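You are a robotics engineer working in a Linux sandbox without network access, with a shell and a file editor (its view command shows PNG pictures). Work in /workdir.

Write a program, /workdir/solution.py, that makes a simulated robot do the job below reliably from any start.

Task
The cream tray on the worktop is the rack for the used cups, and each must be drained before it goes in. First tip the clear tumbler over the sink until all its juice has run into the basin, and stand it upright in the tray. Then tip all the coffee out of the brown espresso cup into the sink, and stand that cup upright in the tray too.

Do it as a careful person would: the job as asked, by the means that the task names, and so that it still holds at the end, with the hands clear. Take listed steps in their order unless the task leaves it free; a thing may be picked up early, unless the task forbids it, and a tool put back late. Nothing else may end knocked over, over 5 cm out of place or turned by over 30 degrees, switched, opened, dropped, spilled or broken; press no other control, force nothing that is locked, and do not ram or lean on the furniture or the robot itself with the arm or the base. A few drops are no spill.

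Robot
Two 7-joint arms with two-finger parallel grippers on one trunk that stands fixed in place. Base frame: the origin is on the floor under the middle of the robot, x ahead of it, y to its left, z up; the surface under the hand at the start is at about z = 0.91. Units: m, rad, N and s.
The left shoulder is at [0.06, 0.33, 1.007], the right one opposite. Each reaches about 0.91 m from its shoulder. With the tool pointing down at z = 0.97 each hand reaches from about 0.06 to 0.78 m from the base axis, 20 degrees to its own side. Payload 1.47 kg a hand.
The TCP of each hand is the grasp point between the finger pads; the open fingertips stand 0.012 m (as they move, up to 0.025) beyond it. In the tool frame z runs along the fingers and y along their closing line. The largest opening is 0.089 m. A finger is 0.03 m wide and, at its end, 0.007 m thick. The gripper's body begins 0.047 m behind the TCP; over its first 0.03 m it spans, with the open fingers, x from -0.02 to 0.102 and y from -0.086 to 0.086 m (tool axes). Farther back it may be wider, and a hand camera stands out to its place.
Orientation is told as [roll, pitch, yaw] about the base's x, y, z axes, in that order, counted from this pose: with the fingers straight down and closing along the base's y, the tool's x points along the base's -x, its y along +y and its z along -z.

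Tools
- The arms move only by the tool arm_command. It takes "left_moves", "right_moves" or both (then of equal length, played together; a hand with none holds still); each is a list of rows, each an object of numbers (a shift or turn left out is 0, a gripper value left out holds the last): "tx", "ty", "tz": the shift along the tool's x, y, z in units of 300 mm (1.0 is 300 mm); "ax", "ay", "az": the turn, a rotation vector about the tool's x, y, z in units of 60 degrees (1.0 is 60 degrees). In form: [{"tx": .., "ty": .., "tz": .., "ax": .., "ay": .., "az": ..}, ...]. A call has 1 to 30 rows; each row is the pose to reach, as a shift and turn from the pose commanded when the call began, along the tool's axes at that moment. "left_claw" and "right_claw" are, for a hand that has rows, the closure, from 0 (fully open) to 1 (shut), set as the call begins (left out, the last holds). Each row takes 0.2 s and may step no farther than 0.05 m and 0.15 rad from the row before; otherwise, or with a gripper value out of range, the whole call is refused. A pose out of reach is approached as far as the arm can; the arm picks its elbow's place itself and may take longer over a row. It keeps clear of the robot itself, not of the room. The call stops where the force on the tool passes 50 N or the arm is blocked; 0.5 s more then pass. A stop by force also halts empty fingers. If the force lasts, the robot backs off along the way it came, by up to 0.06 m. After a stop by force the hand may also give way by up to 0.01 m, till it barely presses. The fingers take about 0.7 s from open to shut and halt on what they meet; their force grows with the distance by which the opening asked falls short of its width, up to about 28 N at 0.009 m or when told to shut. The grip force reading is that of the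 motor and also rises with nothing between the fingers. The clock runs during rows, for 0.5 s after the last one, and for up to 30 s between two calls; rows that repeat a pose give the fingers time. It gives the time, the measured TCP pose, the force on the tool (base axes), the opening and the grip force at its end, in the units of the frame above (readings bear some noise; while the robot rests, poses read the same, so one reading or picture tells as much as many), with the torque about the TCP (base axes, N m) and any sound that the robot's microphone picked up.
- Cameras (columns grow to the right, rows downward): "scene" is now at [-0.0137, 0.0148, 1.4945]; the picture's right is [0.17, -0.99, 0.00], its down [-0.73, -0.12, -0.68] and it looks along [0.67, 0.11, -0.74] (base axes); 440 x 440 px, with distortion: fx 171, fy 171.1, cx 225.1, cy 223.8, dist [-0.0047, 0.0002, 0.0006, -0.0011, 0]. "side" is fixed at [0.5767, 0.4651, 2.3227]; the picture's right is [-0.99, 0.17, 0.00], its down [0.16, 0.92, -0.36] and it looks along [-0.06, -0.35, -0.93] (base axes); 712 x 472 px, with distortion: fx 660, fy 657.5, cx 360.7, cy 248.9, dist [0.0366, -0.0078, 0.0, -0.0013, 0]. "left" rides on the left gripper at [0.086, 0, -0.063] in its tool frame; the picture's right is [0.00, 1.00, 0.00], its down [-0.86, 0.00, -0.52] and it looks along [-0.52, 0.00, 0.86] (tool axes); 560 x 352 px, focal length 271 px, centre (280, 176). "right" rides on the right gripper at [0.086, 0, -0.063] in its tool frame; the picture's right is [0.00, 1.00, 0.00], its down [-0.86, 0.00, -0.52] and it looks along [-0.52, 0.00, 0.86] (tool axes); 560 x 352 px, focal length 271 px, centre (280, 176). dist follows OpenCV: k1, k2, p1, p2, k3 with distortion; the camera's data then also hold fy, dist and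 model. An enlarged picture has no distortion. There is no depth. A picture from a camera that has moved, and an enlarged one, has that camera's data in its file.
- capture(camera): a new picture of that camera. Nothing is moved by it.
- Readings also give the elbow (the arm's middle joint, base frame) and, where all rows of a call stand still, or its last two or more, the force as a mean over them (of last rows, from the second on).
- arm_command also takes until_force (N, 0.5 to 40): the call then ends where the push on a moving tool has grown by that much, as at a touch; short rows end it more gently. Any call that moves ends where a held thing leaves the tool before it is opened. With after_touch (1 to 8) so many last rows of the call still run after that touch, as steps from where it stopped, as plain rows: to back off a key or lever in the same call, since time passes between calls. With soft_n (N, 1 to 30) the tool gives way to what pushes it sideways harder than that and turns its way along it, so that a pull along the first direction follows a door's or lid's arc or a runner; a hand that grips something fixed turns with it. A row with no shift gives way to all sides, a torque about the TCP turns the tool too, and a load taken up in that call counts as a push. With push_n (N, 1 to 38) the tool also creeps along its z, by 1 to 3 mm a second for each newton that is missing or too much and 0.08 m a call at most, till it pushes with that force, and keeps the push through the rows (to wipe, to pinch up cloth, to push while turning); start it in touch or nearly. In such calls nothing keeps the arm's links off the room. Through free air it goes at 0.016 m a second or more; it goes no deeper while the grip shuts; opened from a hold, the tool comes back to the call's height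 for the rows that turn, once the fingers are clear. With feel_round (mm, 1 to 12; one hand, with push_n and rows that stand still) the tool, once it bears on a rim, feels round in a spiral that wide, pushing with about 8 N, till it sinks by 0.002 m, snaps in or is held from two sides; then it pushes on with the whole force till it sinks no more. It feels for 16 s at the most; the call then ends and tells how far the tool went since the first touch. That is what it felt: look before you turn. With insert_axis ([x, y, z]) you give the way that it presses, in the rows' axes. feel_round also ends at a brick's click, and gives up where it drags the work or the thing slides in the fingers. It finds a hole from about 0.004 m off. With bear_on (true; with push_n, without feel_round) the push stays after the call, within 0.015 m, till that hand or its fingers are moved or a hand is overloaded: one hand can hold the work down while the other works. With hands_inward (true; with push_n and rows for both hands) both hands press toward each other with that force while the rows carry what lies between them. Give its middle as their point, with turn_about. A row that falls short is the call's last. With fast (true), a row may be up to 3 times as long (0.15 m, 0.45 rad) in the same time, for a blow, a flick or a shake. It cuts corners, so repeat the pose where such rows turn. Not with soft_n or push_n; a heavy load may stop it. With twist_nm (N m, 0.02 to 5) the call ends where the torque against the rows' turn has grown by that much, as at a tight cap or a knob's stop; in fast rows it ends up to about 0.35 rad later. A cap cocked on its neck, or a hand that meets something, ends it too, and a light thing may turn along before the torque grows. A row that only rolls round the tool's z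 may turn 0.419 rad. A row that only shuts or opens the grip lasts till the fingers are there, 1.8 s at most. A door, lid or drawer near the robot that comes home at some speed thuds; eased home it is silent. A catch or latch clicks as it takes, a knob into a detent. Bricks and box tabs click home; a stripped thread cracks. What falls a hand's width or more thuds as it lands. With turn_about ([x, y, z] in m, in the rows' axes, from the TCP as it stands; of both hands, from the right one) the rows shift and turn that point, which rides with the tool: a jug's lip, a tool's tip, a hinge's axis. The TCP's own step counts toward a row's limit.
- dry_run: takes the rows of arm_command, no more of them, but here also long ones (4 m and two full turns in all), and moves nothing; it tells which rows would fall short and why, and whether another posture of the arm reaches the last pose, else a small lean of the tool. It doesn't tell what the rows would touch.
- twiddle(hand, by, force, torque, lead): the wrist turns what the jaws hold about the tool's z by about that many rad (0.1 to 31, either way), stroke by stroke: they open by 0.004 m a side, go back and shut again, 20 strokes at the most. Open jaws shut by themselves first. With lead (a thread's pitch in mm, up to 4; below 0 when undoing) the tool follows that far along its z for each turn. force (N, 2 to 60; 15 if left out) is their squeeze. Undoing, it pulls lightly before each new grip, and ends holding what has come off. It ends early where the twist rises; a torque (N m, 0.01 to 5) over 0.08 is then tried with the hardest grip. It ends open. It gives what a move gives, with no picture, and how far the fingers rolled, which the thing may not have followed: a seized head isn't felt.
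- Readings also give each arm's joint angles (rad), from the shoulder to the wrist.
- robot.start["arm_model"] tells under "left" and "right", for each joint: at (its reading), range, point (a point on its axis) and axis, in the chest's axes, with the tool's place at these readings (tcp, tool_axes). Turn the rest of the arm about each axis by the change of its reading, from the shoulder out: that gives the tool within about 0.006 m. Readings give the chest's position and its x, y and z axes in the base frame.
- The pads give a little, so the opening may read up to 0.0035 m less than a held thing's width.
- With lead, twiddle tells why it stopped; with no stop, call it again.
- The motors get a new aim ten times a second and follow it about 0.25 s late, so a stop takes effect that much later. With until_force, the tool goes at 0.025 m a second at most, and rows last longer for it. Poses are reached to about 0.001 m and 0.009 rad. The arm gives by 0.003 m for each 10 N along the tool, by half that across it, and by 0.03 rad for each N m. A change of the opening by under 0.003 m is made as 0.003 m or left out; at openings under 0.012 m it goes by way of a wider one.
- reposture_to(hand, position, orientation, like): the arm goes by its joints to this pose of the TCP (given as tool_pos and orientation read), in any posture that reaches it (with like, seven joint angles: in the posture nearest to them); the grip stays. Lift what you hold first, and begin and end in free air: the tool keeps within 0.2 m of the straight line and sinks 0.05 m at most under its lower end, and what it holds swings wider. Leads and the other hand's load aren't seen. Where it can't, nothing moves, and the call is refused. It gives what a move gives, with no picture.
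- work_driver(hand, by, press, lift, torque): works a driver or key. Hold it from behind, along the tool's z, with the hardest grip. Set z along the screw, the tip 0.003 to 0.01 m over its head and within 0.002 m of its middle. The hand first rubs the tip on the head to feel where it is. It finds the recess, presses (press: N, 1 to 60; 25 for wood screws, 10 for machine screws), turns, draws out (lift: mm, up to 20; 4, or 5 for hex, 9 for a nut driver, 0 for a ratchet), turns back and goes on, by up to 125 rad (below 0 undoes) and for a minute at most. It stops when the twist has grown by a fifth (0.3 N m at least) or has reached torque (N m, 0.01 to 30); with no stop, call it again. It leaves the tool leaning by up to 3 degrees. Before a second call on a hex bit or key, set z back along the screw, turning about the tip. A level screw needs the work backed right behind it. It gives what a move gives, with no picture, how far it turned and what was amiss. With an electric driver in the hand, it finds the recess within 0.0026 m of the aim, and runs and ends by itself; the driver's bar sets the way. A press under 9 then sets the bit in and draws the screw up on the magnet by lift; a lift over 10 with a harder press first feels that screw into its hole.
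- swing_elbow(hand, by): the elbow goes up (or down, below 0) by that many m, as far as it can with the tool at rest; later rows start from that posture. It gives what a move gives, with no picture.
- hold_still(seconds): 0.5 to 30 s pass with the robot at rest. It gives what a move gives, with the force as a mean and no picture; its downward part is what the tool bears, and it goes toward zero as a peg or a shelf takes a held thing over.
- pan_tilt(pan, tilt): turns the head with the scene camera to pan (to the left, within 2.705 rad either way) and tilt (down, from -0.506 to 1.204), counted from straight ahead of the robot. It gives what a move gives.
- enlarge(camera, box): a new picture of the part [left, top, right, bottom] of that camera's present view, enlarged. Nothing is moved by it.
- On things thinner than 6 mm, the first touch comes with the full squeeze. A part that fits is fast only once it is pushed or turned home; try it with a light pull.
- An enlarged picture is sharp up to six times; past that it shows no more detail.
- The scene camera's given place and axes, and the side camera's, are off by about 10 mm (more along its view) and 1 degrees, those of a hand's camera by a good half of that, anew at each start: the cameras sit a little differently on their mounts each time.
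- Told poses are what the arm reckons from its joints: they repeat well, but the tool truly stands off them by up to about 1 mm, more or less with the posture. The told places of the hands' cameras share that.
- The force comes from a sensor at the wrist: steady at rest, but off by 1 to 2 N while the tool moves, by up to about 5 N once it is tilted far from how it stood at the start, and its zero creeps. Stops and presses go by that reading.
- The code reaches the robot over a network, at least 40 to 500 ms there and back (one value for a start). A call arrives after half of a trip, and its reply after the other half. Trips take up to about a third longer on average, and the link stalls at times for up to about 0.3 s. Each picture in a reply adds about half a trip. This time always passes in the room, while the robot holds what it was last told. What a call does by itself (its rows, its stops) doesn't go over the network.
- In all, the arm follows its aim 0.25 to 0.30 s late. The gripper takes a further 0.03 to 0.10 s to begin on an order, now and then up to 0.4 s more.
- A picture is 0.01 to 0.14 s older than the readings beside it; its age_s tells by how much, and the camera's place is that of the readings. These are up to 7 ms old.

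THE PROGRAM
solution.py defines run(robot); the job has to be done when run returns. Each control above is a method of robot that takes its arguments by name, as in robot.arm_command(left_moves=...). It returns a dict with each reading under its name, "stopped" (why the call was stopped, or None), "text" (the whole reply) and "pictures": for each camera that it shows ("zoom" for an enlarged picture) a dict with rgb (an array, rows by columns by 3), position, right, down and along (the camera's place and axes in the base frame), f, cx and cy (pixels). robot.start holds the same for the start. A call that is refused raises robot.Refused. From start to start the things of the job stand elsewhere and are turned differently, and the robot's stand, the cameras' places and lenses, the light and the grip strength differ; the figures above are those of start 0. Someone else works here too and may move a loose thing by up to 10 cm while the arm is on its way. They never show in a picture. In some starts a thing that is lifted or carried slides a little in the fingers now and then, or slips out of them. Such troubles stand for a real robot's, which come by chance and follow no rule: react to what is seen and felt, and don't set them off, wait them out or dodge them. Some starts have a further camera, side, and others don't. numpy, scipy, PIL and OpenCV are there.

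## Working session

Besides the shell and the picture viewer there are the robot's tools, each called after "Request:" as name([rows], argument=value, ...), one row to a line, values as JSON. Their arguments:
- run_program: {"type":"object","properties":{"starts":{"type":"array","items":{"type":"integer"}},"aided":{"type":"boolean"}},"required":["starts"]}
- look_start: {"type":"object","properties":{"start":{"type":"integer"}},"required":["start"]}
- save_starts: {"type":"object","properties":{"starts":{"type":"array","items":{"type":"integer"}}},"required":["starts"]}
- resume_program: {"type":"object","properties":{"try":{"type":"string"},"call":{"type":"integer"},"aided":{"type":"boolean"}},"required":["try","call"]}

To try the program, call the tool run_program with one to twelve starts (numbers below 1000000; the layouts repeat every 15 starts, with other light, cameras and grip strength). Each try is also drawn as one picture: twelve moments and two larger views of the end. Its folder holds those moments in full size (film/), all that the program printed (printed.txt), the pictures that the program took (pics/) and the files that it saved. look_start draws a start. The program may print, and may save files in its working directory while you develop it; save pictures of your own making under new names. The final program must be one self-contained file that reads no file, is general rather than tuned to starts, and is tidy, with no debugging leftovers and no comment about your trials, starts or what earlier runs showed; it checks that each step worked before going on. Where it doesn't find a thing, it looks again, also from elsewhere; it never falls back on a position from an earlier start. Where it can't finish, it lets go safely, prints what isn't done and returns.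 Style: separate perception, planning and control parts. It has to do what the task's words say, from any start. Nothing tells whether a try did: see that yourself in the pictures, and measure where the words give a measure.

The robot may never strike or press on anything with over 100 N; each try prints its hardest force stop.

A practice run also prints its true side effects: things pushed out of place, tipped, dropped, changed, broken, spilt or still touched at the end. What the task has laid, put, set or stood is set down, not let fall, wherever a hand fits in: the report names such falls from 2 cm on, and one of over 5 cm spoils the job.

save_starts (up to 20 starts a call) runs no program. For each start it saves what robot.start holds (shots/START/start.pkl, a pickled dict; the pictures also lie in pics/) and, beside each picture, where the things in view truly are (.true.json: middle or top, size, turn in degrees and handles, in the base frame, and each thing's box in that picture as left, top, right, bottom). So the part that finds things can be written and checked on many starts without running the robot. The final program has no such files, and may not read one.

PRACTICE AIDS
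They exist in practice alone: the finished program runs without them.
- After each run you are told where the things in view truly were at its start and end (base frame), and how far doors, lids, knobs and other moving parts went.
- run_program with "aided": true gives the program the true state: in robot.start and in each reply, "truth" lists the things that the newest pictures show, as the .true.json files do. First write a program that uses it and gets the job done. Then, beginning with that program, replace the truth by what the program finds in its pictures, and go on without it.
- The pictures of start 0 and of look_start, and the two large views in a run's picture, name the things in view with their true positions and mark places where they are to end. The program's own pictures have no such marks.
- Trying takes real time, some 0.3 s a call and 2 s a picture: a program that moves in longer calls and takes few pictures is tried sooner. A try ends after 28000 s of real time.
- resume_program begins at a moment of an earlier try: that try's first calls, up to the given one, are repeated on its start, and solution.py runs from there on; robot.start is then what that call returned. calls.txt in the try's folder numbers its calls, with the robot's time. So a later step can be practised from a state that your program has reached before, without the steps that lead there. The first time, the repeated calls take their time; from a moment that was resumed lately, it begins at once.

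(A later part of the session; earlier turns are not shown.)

```bash
cd /workdir; cat src/10_see.py
```

```text
# ======================================================================================
# Perception
# ======================================================================================

NOMINAL_MOUNT = Pose(np.array([0.086, 0.0, -0.063]), turn(deg(-31.14) * EY) @ turn(deg(90) * EZ))
# Edges of an open finger's silhouette, in the tool's frame: from, to, outward.
FINGER_EDGES = np.array([
    [(0.011, 0.0445, 0.012), (-0.011, 0.0445, 0.012), (0, 0, 1)],
    [(-0.015, 0.0445, 0.008), (-0.015, 0.0445, -0.025), (-1, 0, 0)],
    [(0.015, 0.0515, 0.011), (0.015, 0.0515, -0.002), (0, 1, 0)],
    [(0.015, 0.048, 0.012), (0.015, 0.0505, 0.012), (0, 0, 1)]])
FLANGE = np.array([[-0.23, -0.268], [0.28, 0.268]])     # the sink's outer edge, from the middle of the basin
SEARCHED = np.array([[0.2, -0.9], [1.1, 0.8]])          # the part of the worktop that is looked at
KETTLE_RADIUS = 0.088
MOVED = 0.012                                           # a thing seen farther than this from its place has moved
# The middle line of a cup's handle: out from its axis, and up from its foot.
HANDLE_LINE = np.array([(0.036, 0.047), (0.040, 0.046), (0.044, 0.043), (0.047, 0.037), (0.046, 0.030), (0.042, 0.023)])


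class Outline(NamedTuple):
    """Points on the edges of a model, with the edge's direction and the way out at each."""
    points: np.ndarray
    along: np.ndarray
    outward: np.ndarray

    def placed(self, pose):
        return Outline(pose.to_base(self.points), self.along @ pose.R.T, self.outward @ pose.R.T)

    def only(self, chosen):
        return Outline(*(part[chosen] for part in self))


def straight_outline(edges, spacing):
    """The outline of (from, to, outward) edges."""
    rows = [(point, unit(end - start), outward) for start, end, outward in edges
            for point in np.linspace(start, end, 2 + int(np.linalg.norm(end - start) / spacing))]
    return Outline(*np.array(rows).transpose(1, 0, 2))


def ring_outline(radius, axis=EZ, count=72):
    spokes = circle(np.zeros(3), axis, 1.0, round_angles(count))
    return Outline(radius * spokes, np.cross(axis, spokes), spokes)


def box_outline(low, high, corner, spacing):
    """The outline of a level rectangle, without its rounded corners."""
    (x0, y0), (x1, y1) = low, high
    edges = [[(x, y0 + corner, 0), (x, y1 - corner, 0), way * EX] for x, way in ((x0, -1), (x1, 1))]
    edges += [[(x0 + corner, y, 0), (x1 - corner, y, 0), way * EY] for y, way in ((y0, -1), (y1, 1))]
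    return straight_outline(np.array(edges), spacing)


def sample(image, pixels):
    """The image's values at (column, row) places."""
    places = np.moveaxis(pixels[..., ::-1] - 0.5, -1, 0)
    return ndimage.map_coordinates(image, places, order=1, mode="nearest")


class View:
    """A picture of a hand's camera, with the camera's true place and the pixels that show the room."""

    def __init__(self, picture, mount):
        told = Pose(np.array(picture["position"]), np.column_stack([picture[k] for k in ("right", "down", "along")]))
        self.tool = told.then(NOMINAL_MOUNT.inverse())
        self.camera = self.tool.then(mount)
        self.focal, self.centre = picture["f"], np.array([picture["cx"], picture["cy"]])
        self.rgb = np.asarray(picture["rgb"])

        rgb = cv2.GaussianBlur(self.rgb.astype(np.float32), (0, 0), 0.7)
        grey = rgb.mean(axis=2)
        low, high = np.percentile(grey, [50, 85])
        red, green, blue = np.moveaxis(rgb / np.median(rgb[(grey >= low) & (grey <= high)], axis=0), 2, 0)
        self.bright = (red + green + blue) / 3
        self.red = red - green
        self.warm = np.log((red + 0.03) / (green + 0.03))
        self.green = np.log((green + 0.05) / (np.maximum(red, blue) + 0.05))
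        # Shade is yellower than full light, and gleams are bluer; the second term takes that out.
        self.cream = np.log(((red + green) / 2 + 0.08) / (blue + 0.08)) + 0.18 * np.log(np.clip(self.bright, 0.3, 2.0))
        self.cream[self.warm > 0.16] = 0.0      # brown or orange

        self.free = np.zeros(grey.shape, np.uint8)
        self.free[3:-3, 3:-3] = 1

    def beyond_hand(self, gap, held=None):
        """The same view without the pixels that the fingers and what they hold cover."""
        tip = fingertip(gap)
        pad = list(product((-0.016, 0.016), (gap / 2 - 0.0005, gap / 2 + 0.012), (tip + 0.001, -0.05)))
        link = list(product((-0.016, 0.016), (gap / 2, gap / 2 + 0.045), (tip - 0.036, -0.05)))
        parts = [np.array(corners) * [1, side, 1] for corners in (pad, link) for side in (-1, 1)]
        if held is not None:
            parts.append(held.outline(0.003))
        return self.without([self.tool.to_base(part) for part in parts])

    def without(self, bodies):
        """The same view without the pixels that some bodies cover, each given by points on it."""
        view = copy(self)
        for points in bodies:
            view.free = view.free * ~self.cover(points)
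        return view

    def project(self, points):
        ahead = self.camera.to_tool(points)
        return self.centre + self.focal * ahead[..., :2] / np.maximum(ahead[..., 2:], 0.01)

    def on_level(self, pixels, z):
        """Where (x, y) the rays through some pixels meet a level plane below the camera."""
        rays = np.column_stack([(pixels - self.centre) / self.focal, np.ones(len(pixels))]) @ self.camera.R.T
        return self.camera.p[:2] + rays[:, :2] * (self.camera.p[2] - z) / np.maximum(-rays[:, 2:], 0.1)

    def cover(self, points):
        """The pixels within the convex outline of some points."""
        mask = np.zeros(self.free.shape, np.uint8)
        cv2.fillConvexPoly(mask, cv2.convexHull(np.clip(self.project(points), -5000, 5000).astype(np.int32)), 1)
        return mask > 0

    def trace(self, outline):
        """An outline's pixels and its outward normals in the picture."""
        pixels = self.project(outline.points)
        along = self.project(outline.points + 1e-4 * outline.along) - pixels
        outward = self.project(outline.points + 1e-4 * outline.outward) - pixels
        normals = along[..., ::-1] * [1, -1] / (np.linalg.norm(along, axis=-1, keepdims=True) + 1e-9)
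        return pixels, normals * np.sign(np.sum(normals * outward, axis=-1, keepdims=True))


def dark_inside(inner, _, outer):
    return outer - inner


def light_inside(inner, _, outer):
    return inner - outer


def dark_line(inner, on, outer):
    return np.minimum(inner, outer) - on


def pale_rim(inner, on, outer):
    return np.minimum(on - inner, on - outer + 0.12)


class Look(NamedTuple):
    """How an outline shows: in which image, by what contrast across it, and how faintly at the least."""
    image: np.ndarray
    contrast: callable
    faintest: float
    width: float = 0.0      # of the outline itself


class Fit(NamedTuple):
    params: np.ndarray
    seen: float             # the part of the outline that is in view
    support: float          # the part of that which lies on an edge of the picture

    def holds(self, seen=0.5, support=0.7):
        return self.seen >= seen and self.support >= support


def contrasts(view, look, outline, offsets):
    """An outline's pixels, normals and visibility, and its contrast when shifted outward by each offset."""
    pixels, normals = view.trace(outline)
    depth = np.maximum(view.camera.to_tool(outline.points)[:, 2], 0.01)
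    span = np.maximum(1.5, look.width * view.focal / depth)[:, None]
    probes = [pixels[:, None] + (offsets + side * span)[..., None] * normals[:, None] for side in (-1, 0, 1)]
    seen = np.all([sample(view.free, pixels + side * span * normals) > 0 for side in (-1, 1)], axis=0)
    return pixels, normals, seen, look.contrast(*(sample(look.image, probe) for probe in probes))


def fit_outline(view, look, model, start, spread, reach):
    """Moves a model (parameters -> outline) onto the edges of a picture, searching ever less far."""
    params = start = np.array(start, float)
    depth = np.median(view.camera.to_tool(model(start).points)[:, 2])
    for farthest in np.geomspace(np.clip(reach * view.focal / max(depth, 0.05), 2, 40), 2, 4):
        offsets = np.linspace(-farthest, farthest, 41)
        pixels, normals, seen, strength = contrasts(view, look, model(params), offsets)
        found = seen & (strength.max(axis=1) > look.faintest)
        edges = pixels + offsets[strength.argmax(axis=1), None] * normals

        def misses(guess):
            off = np.sum((view.project(model(guess).points) - edges) * normals, axis=1)
            return np.r_[off[found], (guess - start) / spread]

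        params = least_squares(misses, params, loss="soft_l1", f_scale=0.5, x_scale=spread, max_nfev=15).x
    _, _, seen, strength = contrasts(view, look, model(params), np.array([-1.0, 0.0, 1.0]))
    return Fit(params, seen.mean(), np.sum(seen & (strength.max(axis=1) > look.faintest)) / max(seen.sum(), 1))


def best_shift(view, look, outline, shifts):
    """Of many shifts of an outline, the one with the most contrast."""
    many = Outline((outline.points + shifts[:, None]).reshape(-1, 3),
                   *(np.tile(part, (len(shifts), 1)) for part in outline[1:]))
    _, _, seen, strength = contrasts(view, look, many, np.zeros(1))
    scores = seen * np.clip(strength[:, 0], -look.faintest, 3 * look.faintest)
    return shifts[scores.reshape(len(shifts), -1).sum(axis=1).argmax()]


def search(view, look, outlines, z, slack=1, count=3):
    """The places (x, y, index of the outline) at which level outlines at one height match a picture best."""
    rows, columns = view.free.shape
    corners = view.on_level(lattice([0, columns], [0, rows]), z)
    low, high = np.clip([corners.min(axis=0), corners.max(axis=0)], *SEARCHED)
    cell = 1.5 * (view.camera.p[2] - z) / view.focal
    if np.any(high - low < 4 * cell):
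        return []
    xs, ys = np.meshgrid(*map(np.arange, low, high, (cell, cell)), indexing="ij")
    pixels = view.project(np.dstack([xs, ys, np.full(xs.shape, z)]))
    image, free = sample(look.image, pixels), ndimage.minimum_filter(sample(view.free, pixels), 3)

    # The contrast across an edge at every place, for each of a few directions of that edge.
    span, border = max(1.2, look.width / cell), int(max(abs(o.points).max() for o in outlines) / cell) + 1
    across = []
    for angle in round_angles(16):
        inner, outer = (ndimage.shift(image, side * span * level(angle)[:2], order=1, mode="nearest") for side in (1, -1))
        strength = np.clip(look.contrast(inner, image, outer), 0, 2 * look.faintest) * free
        across.append(np.pad(ndimage.maximum_filter(strength, 2 * slack + 1), border))

    scores = np.zeros((len(outlines), *xs.shape), np.float32)
    for score, outline in zip(scores, outlines):
        for (i, j), outward in zip(np.round(outline.points[:, :2] / cell).astype(int) + border, outline.outward):
            score += across[round(bearing(outward) * 8 / np.pi) % 16][i:i + xs.shape[0], j:j + xs.shape[1]]
    best, places = ndimage.gaussian_filter(scores.max(axis=0), slack), []
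    for _ in range(count):
        i, j = np.unravel_index(best.argmax(), best.shape)
        places.append((xs[i, j], ys[i, j], scores[:, i, j].argmax()))
        best[np.hypot(xs - xs[i, j], ys - ys[i, j]) < 0.02] = -1
    return places


def find_mount(pictures):
    """Where a hand's camera truly sits, from the open fingers in its pictures; None if they are not made out."""
    view = View(dict(pictures[0], rgb=np.max([picture["rgb"] for picture in pictures], axis=0)), NOMINAL_MOUNT)
    look = Look(view.bright, dark_inside, 0.12)
    fingers = straight_outline(np.vstack([FINGER_EDGES, FINGER_EDGES * [1, -1, 1]]), 0.002)

    def true_mount(error):
        return NOMINAL_MOUNT.then(Pose(error[:3], turn(error[3:])))

    def model(error):
        return fingers.placed(view.camera.then(true_mount(error).inverse()))

    steps = np.arange(-0.014, 0.0141, 0.001)
    shifts = lattice(steps, steps, 1.5 * steps[::2]) @ view.camera.R.T
    shift = best_shift(view, look._replace(width=0.001), model(np.zeros(6)), shifts)
    fit = fit_outline(view, look, model, np.r_[-shift @ view.camera.R, 0, 0, 0], np.repeat([0.01, 0.004], 3), 0.002)
    return true_mount(fit.params) if fit.support > 0.7 else None


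def level_pose(x, y, z, yaw=0.0):
    return Pose(np.array([x, y, z]), turn(yaw * EZ))


def ring_values(view, image, centre, axis, radii):
    """An image's values on some rings about an axis, as far as they are in view."""
    pixels = view.project(np.vstack([circle(centre, axis, radius, round_angles(36)) for radius in radii]))
    return sample(image, pixels)[sample(view.free, pixels) > 0]


def find_basin(view):
    """The basin's opening, from the sink's dark flange; None if that is not made out."""
    look, flange = Look(view.bright, dark_inside, 0.1), box_outline(*FLANGE, 0.02, 0.02)
    yaws = deg(np.arange(-20, 21, 2))
    x, y, index = search(view, look, [flange.placed(level_pose(0, 0, 0, yaw)) for yaw in yaws], WORKTOP)[0]
    fit = fit_outline(view, look, lambda at: flange.placed(level_pose(*at)),
                      [x, y, WORKTOP, yaws[index]], [0.02, 0.02, 0.003, 0.05], 0.012)
    return Rectangle(fit.params[:2], fit.params[3], BASIN_HALF) if fit.holds(seen=0.65, support=0.75) else None


def tray_look(view):
    return Look(view.cream, light_inside, 0.05, 0.003)


def tray_top(spacing):
    return box_outline(0.001 - TRAY_HALF, TRAY_HALF - 0.001, 0.012, spacing)


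def tray_silhouette(view, pose):
    """The tray's outline in the frame of its top: the top edge, or the foot of a wall that shows."""
    top = tray_top(0.01)
    placed = top.placed(pose)
    wall_shows = np.sum((view.camera.p - placed.points) * placed.outward, axis=1) > 0.02
    return top._replace(points=top.points - np.outer(wall_shows, (TRAY_HEIGHT - 0.004) * EZ))


def fit_tray(view, x, y, yaw):
    """A fit of the cream tray's silhouette: x, y and z of its top, and its yaw."""
    start = (x, y, TRAY_TOP, yaw)
    silhouette = tray_silhouette(view, level_pose(*start))
    return fit_outline(view, tray_look(view), lambda at: silhouette.placed(level_pose(*at)),
                       start, [0.005, 0.005, 0.0005, 0.02], 0.018)


def search_tray(view):
    """The best fit of the tray anywhere in the picture, or None."""
    top, yaws = tray_top(0.02), deg(np.arange(-90, 90, 4))
    places = search(view, tray_look(view), [top.placed(level_pose(0, 0, 0, yaw)) for yaw in yaws], TRAY_TOP, slack=2)
    fits = [fit_tray(view, x, y, yaws[index]) for x, y, index in places]
    return max((fit for fit in fits if fit.holds(seen=0.7, support=0.75)), key=lambda fit: fit.support, default=None)


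def prism(corners, *heights):
    return np.array([at_height(corner, z) for corner, z in product(corners, heights)])


def shows_stray_tray(view, tray):
    """Whether a piece of the tray's edge shows beside the place where the tray is thought to be."""
    view = view.without([prism(tray.corners(0.012), WORKTOP, TRAY_TOP)])
    pose, steps = level_pose(*tray.centre, TRAY_TOP, tray.yaw), np.linspace(-STRAY, STRAY, 41)
    shift = best_shift(view, tray_look(view), tray_silhouette(view, pose).placed(pose), lattice(steps, steps, [0.0]))
    return fit_tray(view, *(tray.centre + shift[:2]), tray.yaw).holds(seen=0.065, support=0.85)


def update_tray(view, scene):
    """Follows the tray from where it was, and searches for it if it is not there."""
    old, fit = scene.tray, None
    if old is not None:
        beside_sink = view.without([prism(scene.basin.corners(0.045), WORKTOP)])    # its steel mirrors the tray
        fit = fit_tray(beside_sink, *old.centre, old.yaw)
        agrees = fit.support >= 0.7 if fit.seen >= 0.15 else not shows_stray_tray(beside_sink, old)
        if agrees and fit.seen < 0.35:      # too little shows to learn from
            return
    if fit is None or not fit.holds(seen=0.55 if scene.tray_in_doubt else 0.35, support=0.75):
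        fit = search_tray(view)
    if fit is not None:
        scene.tray = Rectangle(fit.params[:2], fit.params[3], TRAY_HALF)
        moved = old is None or np.abs(old.margin(scene.tray.corners())).max() > MOVED
        scene.changes += moved
        scene.false_alarms += scene.tray_in_doubt and not moved
        scene.tray_in_doubt = False
    elif scene.false_alarms < 2:
        scene.changes += 1
        scene.tray_in_doubt = True


def rim_look(view, vessel):
    """How a standing vessel's rim shows, and the radius at which it does."""
    if vessel is TUMBLER:
        return Look(view.bright, dark_line, 0.07, 0.0022), 0.0376
    if vessel is CUP:
        return Look(view.bright - 2 * view.red, dark_inside, 0.2), 0.0313
    return Look(view.bright, pale_rim, 0.04, 0.003), 0.0303


def fit_rim(view, vessel, start):
    """A fit of a standing vessel's rim: its middle."""
    look, radius = rim_look(view, vessel)
    ring = ring_outline(radius)
    if vessel is CUP:   # on the near side its rim hardly stands out from its own wall
        ring = ring.only(np.sum((view.camera.p - start - ring.points) * ring.outward, axis=1) < 0.03)
    return fit_outline(view, look, lambda at: ring.placed(level_pose(*at)), start, [0.005, 0.005, 0.001], 0.004)


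def has_colour(view, vessel, rim):
    """Whether the inside of a rim has this vessel's colour."""
    bright, warm = (ring_values(view, image, rim, EZ, (0.01, 0.02, 0.026)) for image in (view.bright, view.warm))
    if vessel is CUP:
        return np.median(bright) < 0.3 and np.percentile(warm, 75) > 0.25
    return np.median(bright) > 0.27 and (vessel is TUMBLER or np.percentile(warm, 75) < 0.12)


def find_handle(view, foot):
    """The bearing of the brown cup's handle, or None where it does not show plainly."""
    shows = view.without([Standing(CUP, foot).outline(0.002)]).free
    brown = np.clip(view.warm / 0.25, 0, 1) * (view.bright < 0.6)
    angles = round_angles(120)
    pixels = view.project(foot + np.array([HANDLE_LINE @ [level(angle), EZ] for angle in angles]))
    scores = np.sum(sample(shows, pixels) * (sample(brown, pixels) - 0.4), axis=1)
    scores = ndimage.gaussian_filter1d(scores, 1, mode="wrap")
    return wrap(angles[scores.argmax()]) if scores.max() > 0.3 else None


def rim_fits(view, scene, vessel):
    """Fits of a vessel's rim: first at its last place, then at the best matches in the picture."""
    def fit_at(place):
        return fit_rim(view, vessel, at_height(place, scene.floor(place) + vessel.height))

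    if vessel in scene.vessels:
        again = fit_at(scene.vessels[vessel].foot)
        yield again
        if again.seen < 0.5 and vessel is WHITE_CUP:
            return
    look, radius = rim_look(view, vessel)
    for place in search(view, look, [ring_outline(radius, count=48)], WORKTOP + vessel.height, count=4):
        yield fit_at(np.array(place[:2]))


def update_vessel(view, scene, vessel):
    """Follows a standing vessel or finds it anew; tells whether the picture shows it."""
    # The white cup's pale rim is easily mistaken for a part of the others.
    rivals = [thing for thing in scene.vessels.values() if vessel is WHITE_CUP and thing.vessel is not vessel]
    view = view.without([thing.outline() for thing in rivals])
    for fit in rim_fits(view, scene, vessel):
        foot = at_height(fit.params, scene.floor(fit.params))
        has_room = scene.footing(foot[:2]) > 0 and all(np.linalg.norm(foot - thing.foot) > 0.055 for thing in rivals)
        if has_room and fit.holds(support=0.8 if vessel is WHITE_CUP else 0.65) and has_colour(view, vessel, fit.params):
            old = scene.vessels.get(vessel)
            moved = old is None or np.linalg.norm(foot - old.foot) > MOVED
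            handle = find_handle(view, foot) if vessel is CUP else None
            scene.vessels[vessel] = Standing(vessel, foot, old.handle if handle is None and not moved else handle)
            scene.changes += moved
            return True
    return False


def find_kettles(view):
    """The kettle, from the near half of its black base."""
    look, ring = Look(np.minimum(view.bright, 0.45), dark_inside, 0.12), ring_outline(KETTLE_RADIUS)
    for x, y, _ in search(view, look, [ring], WORKTOP + 0.005):
        half = ring.only(ring.outward[:, :2] @ unit(view.camera.p[:2] - (x, y)) > 0.1)
        fit = fit_outline(view, look, lambda at: half.placed(level_pose(*at, WORKTOP + 0.005)),
                          (x, y), [0.02, 0.02], 0.015)
        if fit.holds(seen=0.7, support=0.6):
            return [Post(fit.params, KETTLE_RADIUS + 0.01, 0.25)]
    return []


def find_bottles(view):
    """Green things, each taken to be as big as the soap bottle."""
    green = ndimage.binary_opening((view.green > 0.2) & (view.free > 0))
    labels, count = ndimage.label(ndimage.binary_dilation(green, iterations=6))
    posts = []
    for label in range(1, count + 1):
        pixels = np.argwhere(green & (labels == label))[:, ::-1]
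        if len(pixels) > 100:
            spokes = view.on_level(pixels, WORKTOP) - view.camera.p[:2]
            reach = np.linalg.norm(spokes, axis=1).min() + 0.025
            posts.append(Post(view.camera.p[:2] + reach * unit(spokes.mean(axis=0)), 0.05, 0.18))
    return posts


def update_clutter(view, scene):
    for post in find_kettles(view) + find_bottles(view):
        if all(np.linalg.norm(post.centre - known.centre) > 0.025 for known in scene.clutter):
            scene.clutter.append(post)


def fit_held(view, held):
    """A fit of a held vessel's rim: its middle in the tool's frame."""
    if held.vessel is TUMBLER:
        look, radius = Look(np.log(view.bright + 0.1), light_inside, 0.2), 0.0363
    else:
        look, radius = Look(view.warm, light_inside, 0.12), 0.0313
    ring = ring_outline(radius, held.axis)

    def fit_from(slide):
        return fit_outline(view, look, lambda rim: ring.placed(Pose(rim, np.eye(3))).placed(view.tool),
                           held.rim + slide, [0.005, 0.002, 0.005], 0.003)

    unmoved = fit_from(0.0)
    if unmoved.support > 0.85:
        return unmoved
    slides = lattice([0.0, -0.008, 0.008], np.arange(-0.048, 0.017, 0.008)) @ [np.cross(EY, held.axis), held.axis]
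    return max([unmoved, *map(fit_from, slides)], key=lambda fit: fit.support)


def holds_liquid(view, held):
    """Whether a pool covers the bottom of an upright held vessel: orange in the clear one, black in the brown one."""
    bottom = view.tool.to_base(held.foot + 0.012 * held.axis)
    warm = np.median(ring_values(view, view.warm, bottom, EZ, (0.003, 0.007, 0.011)))
    return warm > 0.25 if held.vessel is TUMBLER else warm < 0.095
```

```bash
cd /workdir; cat src/20_plan.py
```

```text
# ======================================================================================
# Planning
# ======================================================================================

APPROACH = 0.075            # the length of the last straight move onto a vessel
FULL_TILT = deg(116)
STREAM_THROW = 0.045        # how far past the lip the stream may come down
BASIN_MARGINS = (0.10, 0.08)
JOINT_MARGINS = np.array([0.6, 0.1, 0.6, 0.08, 0.2, 0.1, 0.1])  # wide where the shoulder would wind itself up
ARM_CLEARANCE = 0.015
# Balls on the forearm: how far from the elbow to the wrist, how far aside along the wrist's axis, and the radius.
FOREARM = np.array([(1.0, 0.0, 0.055), (1.0, 0.05, 0.052), (1.0, 0.09, 0.048), (0.85, 0.1, 0.045), (0.7, 0.1, 0.045),
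                    (0.55, 0.1, 0.045), (0.4, 0.06, 0.05), (0.2, 0.02, 0.055), (0.0, 0.0, 0.07)])
CARRY_LIFT = 0.015          # a vessel is carried this low, so that it stays on its foot should it slip
CARRY_MARGIN = 0.012        # and this far from what it passes
CARRY_SLOPE = 1.5
HUB = np.array([0.42, -0.2])  # over this place the arm is folded and can set out in any direction


def hanging(down, heading):
    """The tool's axes such that `down` (tool frame) points down and the fingers point along `heading`."""
    ahead = unit(EZ - down * down[2])
    in_tool = np.array([ahead, np.cross(-down, ahead), -down])
    return np.column_stack([level(heading), level(heading + np.pi / 2), EZ]) @ in_tool


def leaning(heading, pitch):
    """The tool's axes with the fingers `pitch` off the vertical and the camera on top."""
    return hanging(np.array([-np.sin(pitch), 0.0, np.cos(pitch)]), heading)


def backed_off(pose, distance=APPROACH):
    """The pose drawn back and up, halfway between the tool's axis and the vertical."""
    return pose.moved(distance * unit(EZ - pose.R[:, 2]))


def raised(pose, z):
    return Pose(at_height(pose.p, max(z, pose.p[2])), pose.R)


def sample_path(poses, step, swing, ramp=1.0, least=1e-6):
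    """Poses along a chain of straight moves, at most `step` and `swing` apart.

    They are eased in and out over `ramp` samples, and each move gets `least` samples or more.
    """
    moves = [(a, b.p - a.p, turn_vector(a.R.T @ b.R)) for a, b in zip(poses, poses[1:])]
    lengths = np.maximum([max(np.linalg.norm(shift) / step, np.linalg.norm(twist) / swing)
                          for _, shift, twist in moves], least)
    ends = np.cumsum(lengths)
    count = max(1, int(ends[-1]))
    while True:
        index = np.arange(count)
        speeds = np.minimum(1.0, np.minimum(index + 1, count - index) / ramp)
        if speeds.sum() >= ends[-1]:
            break
        count += 1
    samples = []
    for done in np.cumsum(speeds) / speeds.sum() * ends[-1]:
        index = min(np.searchsorted(ends, done), len(moves) - 1)
        start, shift, twist = moves[index]
        part = 1 - (ends[index] - done) / lengths[index]
        samples.append(Pose(start.p + part * shift, start.R @ turn(part * twist)))
    return samples


def legs(poses, length):
    """A path cut into even stretches of about this length at the most."""
    samples = sample_path(poses, length / 16, 0.04)
    return [samples[part[0]:part[-1] + 1] for part in np.array_split(range(len(samples)), -(-len(samples) // 16))]


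def hand_balls(gap):
    """Balls (x, y, z, radius) that cover the hand at this opening, in the tool's frame."""
    tip = fingertip(gap)
    pad = gap / 2
    finger = [(x, pad + 0.004, tip - 0.004, 0.004) for x in (-0.011, 0.0, 0.011)]
    finger += [(x, pad + 0.008, tip - back, 0.008) for x in (-0.007, 0.007) for back in (0.016, 0.028, 0.04, 0.052)]
    finger += [(0.0, y, z, 0.013) for y, z in np.linspace((pad + 0.012, tip - 0.058), (0.074, tip - 0.082), 3)]
    finger += [(0.0, 0.06, -0.09, 0.014)]
    body = [(x, y, -0.057, 0.01) for x in (-0.01, 0.0, 0.01) for y in np.linspace(-0.042, 0.042, 9)]
    body += [(0.0, y, -0.085, 0.029) for y in (-0.026, 0.0, 0.026)]
    body += [(0.0, y, -0.12, 0.036) for y in (-0.018, 0.018)]
    body += [(0.0, 0.0, -0.155, 0.047), (0.0, 0.0, -0.195, 0.05), (0.0, 0.0, -0.247, 0.058)]
    fittings = [(0.098, 0.0, -0.082, 0.03), (0.062, 0.0, -0.105, 0.014),
                (-0.046, 0.0, -0.095, 0.02), (-0.046, 0.0, -0.115, 0.02)]
    return np.array(finger + [(x, -y, z, r) for x, y, z, r in finger] + body + fittings)


def loaded_balls(held):
    """Balls that cover the hand and outline the vessel that it holds, in the tool's frame."""
    return np.vstack([hand_balls(2 * held.vessel.rim_radius), np.pad(held.outline(), ((0, 0), (0, 1)))])


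def body_post(thing):
    return Post(thing.foot[:2], thing.vessel.rim_radius, thing.rim[2] - WORKTOP)


def handle_blocks(thing):
    if thing.handle is None:
        return []
    return [Block(thing.foot + 0.04 * level(thing.handle) + 0.031 * EZ, thing.handle, np.array([0.011, 0.005, 0.02]))]


def vessel_shapes(thing):
    if thing.vessel.has_handle and thing.handle is None:
        return [replace(body_post(thing), radius=HANDLE_REACH)]
    return [body_post(thing)] + handle_blocks(thing)


def tray_shapes(tray, in_doubt):
    """The tray's walls, or a block over every place where they may be."""
    if in_doubt:
        return [Block(at_height(tray.centre, WORKTOP), tray.yaw, at_height(tray.half + STRAY, TRAY_HEIGHT))]
    walls = []
    for axis, side in product((0, 1), (-1, 1)):
        middle, half = np.zeros(2), tray.half.copy()
        middle[axis], half[axis] = side * (tray.half[axis] - TRAY_WALL / 2), TRAY_WALL / 2
        walls.append(Block(at_height(tray.to_base(middle), WORKTOP), tray.yaw, at_height(half, TRAY_HEIGHT + 0.003)))
    return walls


def fixtures(basin):
    """The tap, the wall and the wall cupboard, which are built in around the basin."""
    spans = [((0.03, 0.25), (-0.02, 0.02), (0.22, 0.39)),       # the spout
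             ((0.20, 0.27), (-0.09, 0.03), (0.0, 0.30)),        # its column and lever
             ((0.30, 0.60), (-2.0, 2.0), (0.0, 2.0)),           # the wall
             ((-0.04, 0.40), (-2.0, -0.38), (0.49, 2.0))]       # the cupboard
    return [Block(at_height(basin.to_base(span.mean(axis=1)[:2]), WORKTOP + span[2].mean()),
                  basin.yaw, np.ptp(span, axis=1) / 2) for span in np.array(spans)]


def obstacles(scene, without=None):
    """Everything known to stand in the way, apart from one vessel."""
    shapes = scene.clutter + fixtures(scene.basin)
    if scene.tray is not None:
        shapes += tray_shapes(scene.tray, scene.tray_in_doubt)
    for vessel, thing in scene.vessels.items():
        if vessel is not without:
            shapes += vessel_shapes(thing)
    return shapes


def balls_along(poses, balls):
    return np.array([np.column_stack([pose.to_base(balls[:, :3]), balls[:, 3]]) for pose in poses])


def clearance(balls, shapes):
    return min([np.min(shape.distance(balls[..., :3]) - balls[..., 3]) for shape in shapes], default=1.0)


def headroom(balls):
    return np.min(balls[..., 2] - balls[..., 3]) - WORKTOP


def cheapest_route(places, costs, reach, start, goal):
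    """The cheapest chain of places, in steps within reach, given the cost per length at each."""
    tree = cKDTree(places)
    a, b = tree.query_pairs(reach, output_type="ndarray").T
    weights = np.linalg.norm(places[a] - places[b], axis=1) * (costs[a] + costs[b])
    first, last = tree.query([start, goal])[1]
    _, onward = dijkstra(coo_matrix((weights, (a, b)), shape=(len(places),) * 2), directed=False,
                         indices=last, return_predecessors=True)
    route = [first]
    while route[-1] != last:
        route.append(onward[route[-1]])
    return places[route]


def cheapest_first(options, penalty):
    """The options of (cost, option) pairs, by cost plus penalty. A penalty of None rules one out."""
    queue = [(cost, index, False) for index, (cost, _) in enumerate(options)]
    heapify(queue)
    while queue:
        cost, index, rated = heappop(queue)
        if rated:
            yield options[index][1]
        elif (extra := penalty(options[index][1])) is not None:
            heappush(queue, (cost + extra, index, True))


def crowding(room, least, wanted=0.025):
    """The penalty for having only so much room."""
    return max(0.0, wanted - room) / 0.004 if room > least else None


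class Chain:
    """The arm's kinematics. Like the robot, it follows a path with the least joint motion."""

    def __init__(self, model, chest):
        self.zero = np.array(model["at"])
        self.range = np.array(model["range"])
        self.points = chest.to_base(np.array(model["point"]))
        self.axes = np.array([unit(axis) for axis in np.array(model["axis"]) @ chest.R.T])
        self.tool = Pose(chest.to_base(np.array(model["tcp"])), chest.R @ np.array(model["tool_axes"]).T)
        self.shoulder = self.points[0]

    def forward(self, joints):
        """The tool's pose, and a point on each joint's axis with that axis."""
        R, shift = np.eye(3), np.zeros(3)
        points, axes = np.empty((7, 3)), np.empty((7, 3))
        for i, angle in enumerate(joints - self.zero):
            points[i], axes[i] = R @ self.points[i] + shift, R @ self.axes[i]
            R = R @ turn(angle * self.axes[i])
            shift = points[i] - R @ self.points[i]
        return Pose(R @ self.tool.p + shift, R @ self.tool.R), points, axes

    def track(self, joints, poses):
        """The joint angles at one pose after another, as far as these are in reach."""
        for goal in poses:
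            for _ in range(12):
                pose, points, axes = self.forward(joints)
                error = np.r_[goal.p - pose.p, turn_vector(goal.R @ pose.R.T)]
                if np.linalg.norm(error) < 0.002:
                    break
                jacobian = np.vstack([np.cross(axes, pose.p - points).T, axes.T])
                step = jacobian.T @ np.linalg.solve(jacobian @ jacobian.T + 1e-4 * np.eye(6), error)
                joints = joints + step * min(1.0, 0.2 / np.abs(step).max())
            else:
                return
            yield joints

    def follow(self, joints, poses):
        """The joint angles along a path, or None if it is out of reach or takes a joint near its limit."""
        low = np.minimum(self.range[:, 0] + JOINT_MARGINS, joints - 0.02)
        high = np.maximum(self.range[:, 1] - JOINT_MARGINS, joints + 0.02)
        postures = list(takewhile(lambda at: np.all((low < at) & (at < high)), self.track(joints, poses)))
        return np.array(postures) if len(postures) == len(poses) else None

    def forearm(self, joints):
        """Balls that cover the forearm and wrist."""
        _, points, axes = self.forward(joints)
        elbow, wrist, bow = points[3], points[5], -axes[5]
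        return np.column_stack([elbow + FOREARM[:, :2] @ [wrist - elbow, bow], FOREARM[:, 2]])

    def rows(self, joints, poses, step, swing):
        """Eased samples along a path, closer together where the joints would have to turn fast and jerk the hand."""
        fine = poses[:1] + sample_path(poses, step / 2, swing / 2)
        turns = np.abs(np.diff([joints, *self.track(joints, fine[1:])], axis=0)).max(axis=1)
        turns = ndimage.maximum_filter1d(np.pad(turns, (0, len(fine) - 1 - len(turns))), 3)
        return sample_path(fine, step, swing, ramp=3, least=turns / (1.25 * swing) + 1e-6)


class LowCarry:
    """Ways that keep a held vessel just over the worktop, and take it round things rather than over them."""

    CELL = 0.015

    def __init__(self, scene, held, start, goal):
        self.scene, self.shapes, self.start, self.goal = scene, obstacles(scene), start, goal
        self.low = WORKTOP + CARRY_LIFT - held.foot @ held.axis
        self.balls = balls_along([Pose(self.low * EZ, start.R)], loaded_balls(held))[0]
        self.twist = wrap(bearing(goal.R[:, 2]) - bearing(start.R[:, 2]))

    def lifts(self, places, angles, margins):
        """How far the hand, turned by these angles at these places, must rise to pass over what it comes near."""
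        spun = np.outer(np.exp(1j * angles), self.balls[:, :2] @ [1, 1j]) + (places @ [1, 1j])[:, None]
        grounded = np.dstack([spun.real, spun.imag, np.full(spun.shape, WORKTOP)])
        radii, lifts = self.balls[:, 3], np.zeros(len(places))
        for shape in self.shapes:
            near = shape.distance(grounded) - radii < np.reshape(margins, (-1, 1))
            lifts = np.maximum(lifts, np.max(near * (shape.top + CARRY_MARGIN - self.balls[:, 2] + radii), axis=1))
        return lifts

    def hazards(self, places, lifts):
        """The cost per length of being there, which grows with the way that the vessel could fall."""
        falls = np.clip(CARRY_LIFT + lifts, 0.08 * (self.scene.footing(places) < 0.015), 0.2)
        return 1 + (falls / 0.02) ** 2

    def route(self):
        ends = np.array([self.start.p[:2], self.goal.p[:2]])
        xs, ys = map(np.arange, ends.min(axis=0) - 0.16, ends.max(axis=0) + 0.16, (self.CELL, self.CELL))
        places = lattice(xs, ys)
        done, left = (np.linalg.norm(places - end, axis=1) for end in ends)
        costs = self.hazards(places, self.lifts(places, self.twist * done / (done + left + 1e-6), CARRY_MARGIN + 0.006))
        costs = ndimage.gaussian_filter(costs.reshape(len(ys), len(xs)), 0.7).ravel()
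        corners = [ends[0], *cheapest_route(places, costs, 2.3 * self.CELL, *ends)[1:-1], ends[1]]
        steps = sample_path([Pose(at_height(place, 0.0), np.eye(3)) for place in corners], 0.008, 1.0)
        smooth = ndimage.gaussian_filter1d([pose.p[:2] for pose in steps], 1.5, axis=0, mode="nearest")
        return np.vstack([ends[0], smooth[:-1], ends[1]])

    def paths(self):
        """Paths along the best route. They differ in when and how far the hand turns on its way."""
        route = self.route()
        along = np.r_[0, np.cumsum(np.linalg.norm(np.diff(route, axis=0), axis=1))]
        part = along / max(along[-1], 1e-6)
        margins = np.minimum(0.4 * np.minimum(along, along[-1] - along), CARRY_MARGIN)
        options = []
        for delay, swerve in product((1.0, 0.5, 2.0), (0.0, 0.3, -0.3, 0.6, -0.6, 0.9, -0.9)):
            angles = self.twist * part ** delay + swerve * np.sin(np.pi * part)
            lifts = ndimage.maximum_filter1d(self.lifts(route, angles, margins), 3)
            cost = np.mean(self.hazards(route, lifts)) + abs(swerve) + 0.2 * (delay != 1.0)
            options.append((cost, angles, self.low + lifts))
        for _, angles, heights in sorted(options, key=lambda option: option[0]):
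            heights[[0, -1]] = np.maximum(heights[[0, -1]], [self.start.p[2], self.goal.p[2]])
            heights = np.max(heights - CARRY_SLOPE * np.abs(along - along[:, None]), axis=1)
            yield [Pose(at_height(place, z), turn(angle * EZ) @ self.start.R)
                   for place, z, angle in zip(route, heights, angles)] + [self.goal]


class Planner:
    """Proposes paths from the arm's present state, best first. A path is a list of tool poses."""

    def __init__(self, chain, scene, pose, joints):
        self.chain, self.scene, self.pose, self.joints = chain, scene, pose, joints

    def outward(self, point):
        """The heading in which the arm reaches a point most easily."""
        return bearing(point[:2] - self.chain.shoulder[:2])

    def arm_passes(self, path, shapes):
        postures = self.chain.follow(self.joints, sample_path([self.pose] + path, 0.04, 0.2))
        if postures is None:
            return False
        balls = np.array([self.chain.forearm(joints) for joints in postures])
        return min(clearance(balls, shapes), headroom(balls)) >= ARM_CLEARANCE

    def stopovers(self, goal):
        """Lists of poses to pass on the way: none, one nearer the robot, or one that unwinds the shoulder."""
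        yield []
        halfway = Pose((self.pose.p + goal.p) / 2, self.pose.R @ turn(turn_vector(self.pose.R.T @ goal.R) / 2))
        yield [halfway.moved(-0.12 * level(self.outward(halfway.p)))]
        hub = Pose(at_height(HUB, goal.p[2]), hanging(-EZ @ goal.R, self.outward(HUB) - deg(10)))
        yield [Pose(at_height(self.pose.p, goal.p[2]), hub.R), halfway._replace(R=hub.R)]
        yield [hub]

    def crossings(self, goal, stopovers, balls, shapes):
        """Clear ways to a pose that go up, across and down again, the lower ones first."""
        ends = min(clearance(balls_along([self.pose, goal], balls), shapes), 0.03)
        for z in min(self.pose.p[2], goal.p[2]) + np.arange(0.0, 0.25, 0.03):
            path = [raised(self.pose, z), *(Pose(at_height(pose.p, z), pose.R) for pose in stopovers), raised(goal, z), goal]
            swept = balls_along(sample_path([self.pose] + path, 0.015, 0.1), balls)
            if clearance(swept, shapes) >= 0.8 * ends - 0.002:
                yield path

    def way_to(self, goal, balls, shapes, then=()):
        """A crossing that the whole arm can make and go on from, or None."""
        for stopovers in self.stopovers(goal):
            for path in islice(self.crossings(goal, stopovers, balls, shapes), 2):
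                if self.arm_passes(path + list(then), shapes):
                    return path
        return None

    def retreat(self, goal):
        """A way for the empty hand. Where the arm is too wound up for any, one to go as far along as it can."""
        balls, shapes = hand_balls(OPEN_GAP), obstacles(self.scene)
        return self.way_to(goal, balls, shapes) or next(self.crossings(goal, [], balls, shapes), [backed_off(self.pose)])

    def carries(self, held, sequels):
        """Plans that bring a held vessel to the first of some poses and go on through them, low ways first."""
        shapes, balls = obstacles(self.scene), loaded_balls(held)
        sequels, again = tee(sequels)
        for goal, *sequel in islice(sequels, 10):
            for path in LowCarry(self.scene, held, self.pose, goal).paths():
                swept = balls_along(sample_path(path, 0.01, 0.1), balls)
                if clearance(swept, shapes) > 0 and self.arm_passes(path + sequel, shapes):
                    yield path, [goal, *sequel]
                    break
        for goal, *sequel in islice(again, 30):
            path = self.way_to(goal, balls, shapes, sequel)
            if path is not None:
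                yield path, [goal, *sequel]

    def grasps(self, thing):
        """Plans to take a vessel: the way to the pose before it, and the stroke onto it."""
        vessel = thing.vessel
        others = obstacles(self.scene, without=vessel)
        opened, shut = hand_balls(OPEN_GAP), hand_balls(2 * vessel.rim_radius - 0.003)
        palm = opened[opened[:, 2] < -0.05]

        def penalty(grasp):
            if min(clearance(balls_along([grasp], palm), [body_post(thing)]), headroom(balls_along([grasp], shut))) < 0.003:
                return None
            stroke = [backed_off(grasp, back) for back in (0.0, 0.015, 0.035, APPROACH)]
            swept = np.vstack([balls_along(stroke, opened), balls_along([grasp], shut)])
            parts = [crowding(clearance(swept, others), 0.002), crowding(2 * clearance(swept, handle_blocks(thing)), 0.004)]
            return None if None in parts else sum(parts)

        options = []
        for aside, pitch, higher in product(deg(np.arange(-100, 101, 5)), deg([37, 45, 30]), (0.0, 0.004, 0.008)):
            heading = self.outward(thing.foot) + aside
            centre = thing.rim - (vessel.grip_depth - higher) * EZ - 0.004 * level(heading)
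            cost = (abs(aside) / deg(60)) ** 2 + abs(pitch - deg(37)) / deg(6) + higher / 0.008
            cost += 0.4 * abs(wrap(heading - bearing(self.pose.R[:, 2])))
            options.append((cost, Pose(centre, leaning(heading, pitch))))
        for grasp in islice(cheapest_first(options, penalty), 80):
            path = self.way_to(backed_off(grasp), opened, others + vessel_shapes(thing), [grasp, grasp.moved(0.08 * EZ)])
            if path is not None:
                yield path, [grasp]

    def tipping(self, held, heading, side, margin, rise):
        """The poses that tip a held vessel, step by step, with its lip over the basin."""
        basin, vessel = self.scene.basin, held.vessel
        away = unit(np.cross(held.axis, EY))
        spout = side * np.cos(vessel.lip_angle) * np.cross(held.axis, away) + np.sin(vessel.lip_angle) * away
        lip = held.rim + vessel.rim_radius * spout

        def axes(tilt):
            return hanging(np.sin(tilt) * spout - np.cos(tilt) * held.axis, heading)

        throw = STREAM_THROW * basin.to_local(basin.centre + unit((axes(np.pi / 2) @ held.axis)[:2]))
        room = basin.half - margin
        spot = basin.to_base(np.clip(basin.to_local(self.chain.shoulder[:2]),
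                                     -room - np.minimum(throw, 0), room - np.maximum(throw, 0)))
        low = WORKTOP + 0.035 - held.foot @ held.axis
        return [Pose(at_height(spot - (axes(tilt) @ lip)[:2],
                               low + rise * np.interp(tilt, [deg(45), FULL_TILT], [0, 1]) ** 1.2), axes(tilt))
                for tilt in np.linspace(0, FULL_TILT, 21)]

    def pours(self, held):
        """Plans to drain a vessel: the way to the basin, and the poses that tip it."""
        shapes, balls = obstacles(self.scene), loaded_balls(held)
        outward = self.outward(self.scene.basin.centre)

        def is_clear(poses):
            swept = balls_along(poses, balls)
            return clearance(swept, shapes) > 0.03 and headroom(swept) > 0.02

        # With the fingers turned 30 degrees away from the side of the lip, the wrist never goes straight.
        options = sorted((rise / 0.03 - margin / 0.04 + abs(away - 30) / 25, outward - side * deg(away), side, margin, rise)
                         for rise, margin, away, side in product(np.arange(0.09, 0.23, 0.03), BASIN_MARGINS, (30, 0), (1, -1)))
        return self.carries(held, filter(is_clear, (self.tipping(held, *option) for _, *option in options)))

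    def room_to_let_go(self, held, pose, rise):
        """The room that the hand has to come down by `rise` to a pose, open and draw back."""
        opening = balls_along([backed_off(pose, back) for back in (0.0, 0.025, 0.05, APPROACH)], hand_balls(OPEN_GAP))
        lowering = balls_along([pose.moved(part * rise * EZ) for part in (0.0, 0.5, 1.0)], loaded_balls(held))
        return clearance(np.vstack([opening.reshape(-1, 4), lowering.reshape(-1, 4)]), obstacles(self.scene))

    def set_downs(self, held, spots, rise):
        """Plans for (cost, place, heading) spots: the way to the pose `rise` above, and the stroke down and back."""
        options = []
        for cost, place, heading in spots:
            R = hanging(-held.axis, heading)
            options.append((cost, Pose(at_height(place, self.scene.floor(place)) - R @ held.foot, R)))
        poses = cheapest_first(options, lambda pose: crowding(self.room_to_let_go(held, pose, rise), 0.004))
        return self.carries(held, ([pose.moved(rise * EZ), pose, backed_off(pose)] for pose in poses))

    def placings(self, held):
        """Set-downs in the tray. Its far half is filled first."""
        tray = self.scene.tray
        racked = [thing for thing in self.scene.vessels.values() if self.scene.in_tray(thing.foot)]
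        far = np.sign(tray.to_local(tray.centre + level(self.outward(tray.centre))[:2])[0]) or 1.0
        wanted = -np.sign(tray.to_local(racked[0].foot[:2])[0]) if racked else far
        spots = []
        for along, across, aside in product(np.arange(-0.09, 0.091, 0.015), (0.0, -0.02, 0.02), deg(np.arange(-60, 61, 10))):
            if racked or abs(along) > 0.04:
                place = tray.to_base(np.array([along, across]))
                cost = (abs(aside) / deg(45)) ** 2 + abs(along - 0.06 * wanted) / 0.04 + abs(across) / 0.03
                spots.append((cost, place, self.outward(place) + aside))
        return self.set_downs(held, spots, TRAY_HEIGHT + 0.008)

    def rests(self, held):
        """Set-downs on the bare worktop, the nearest first."""
        here, steps = self.pose.to_base(held.foot)[:2], np.arange(-0.4, 0.401, 0.02)
        heading = bearing(self.pose.R[:, 2])
        spots = [(np.linalg.norm(place - here) / 0.003, place, heading) for place in here + lattice(steps, steps)
                 if self.scene.footing(place) > held.vessel.foot_radius and not self.scene.in_tray(place)]
        return self.set_downs(held, spots, CARRY_LIFT)
```

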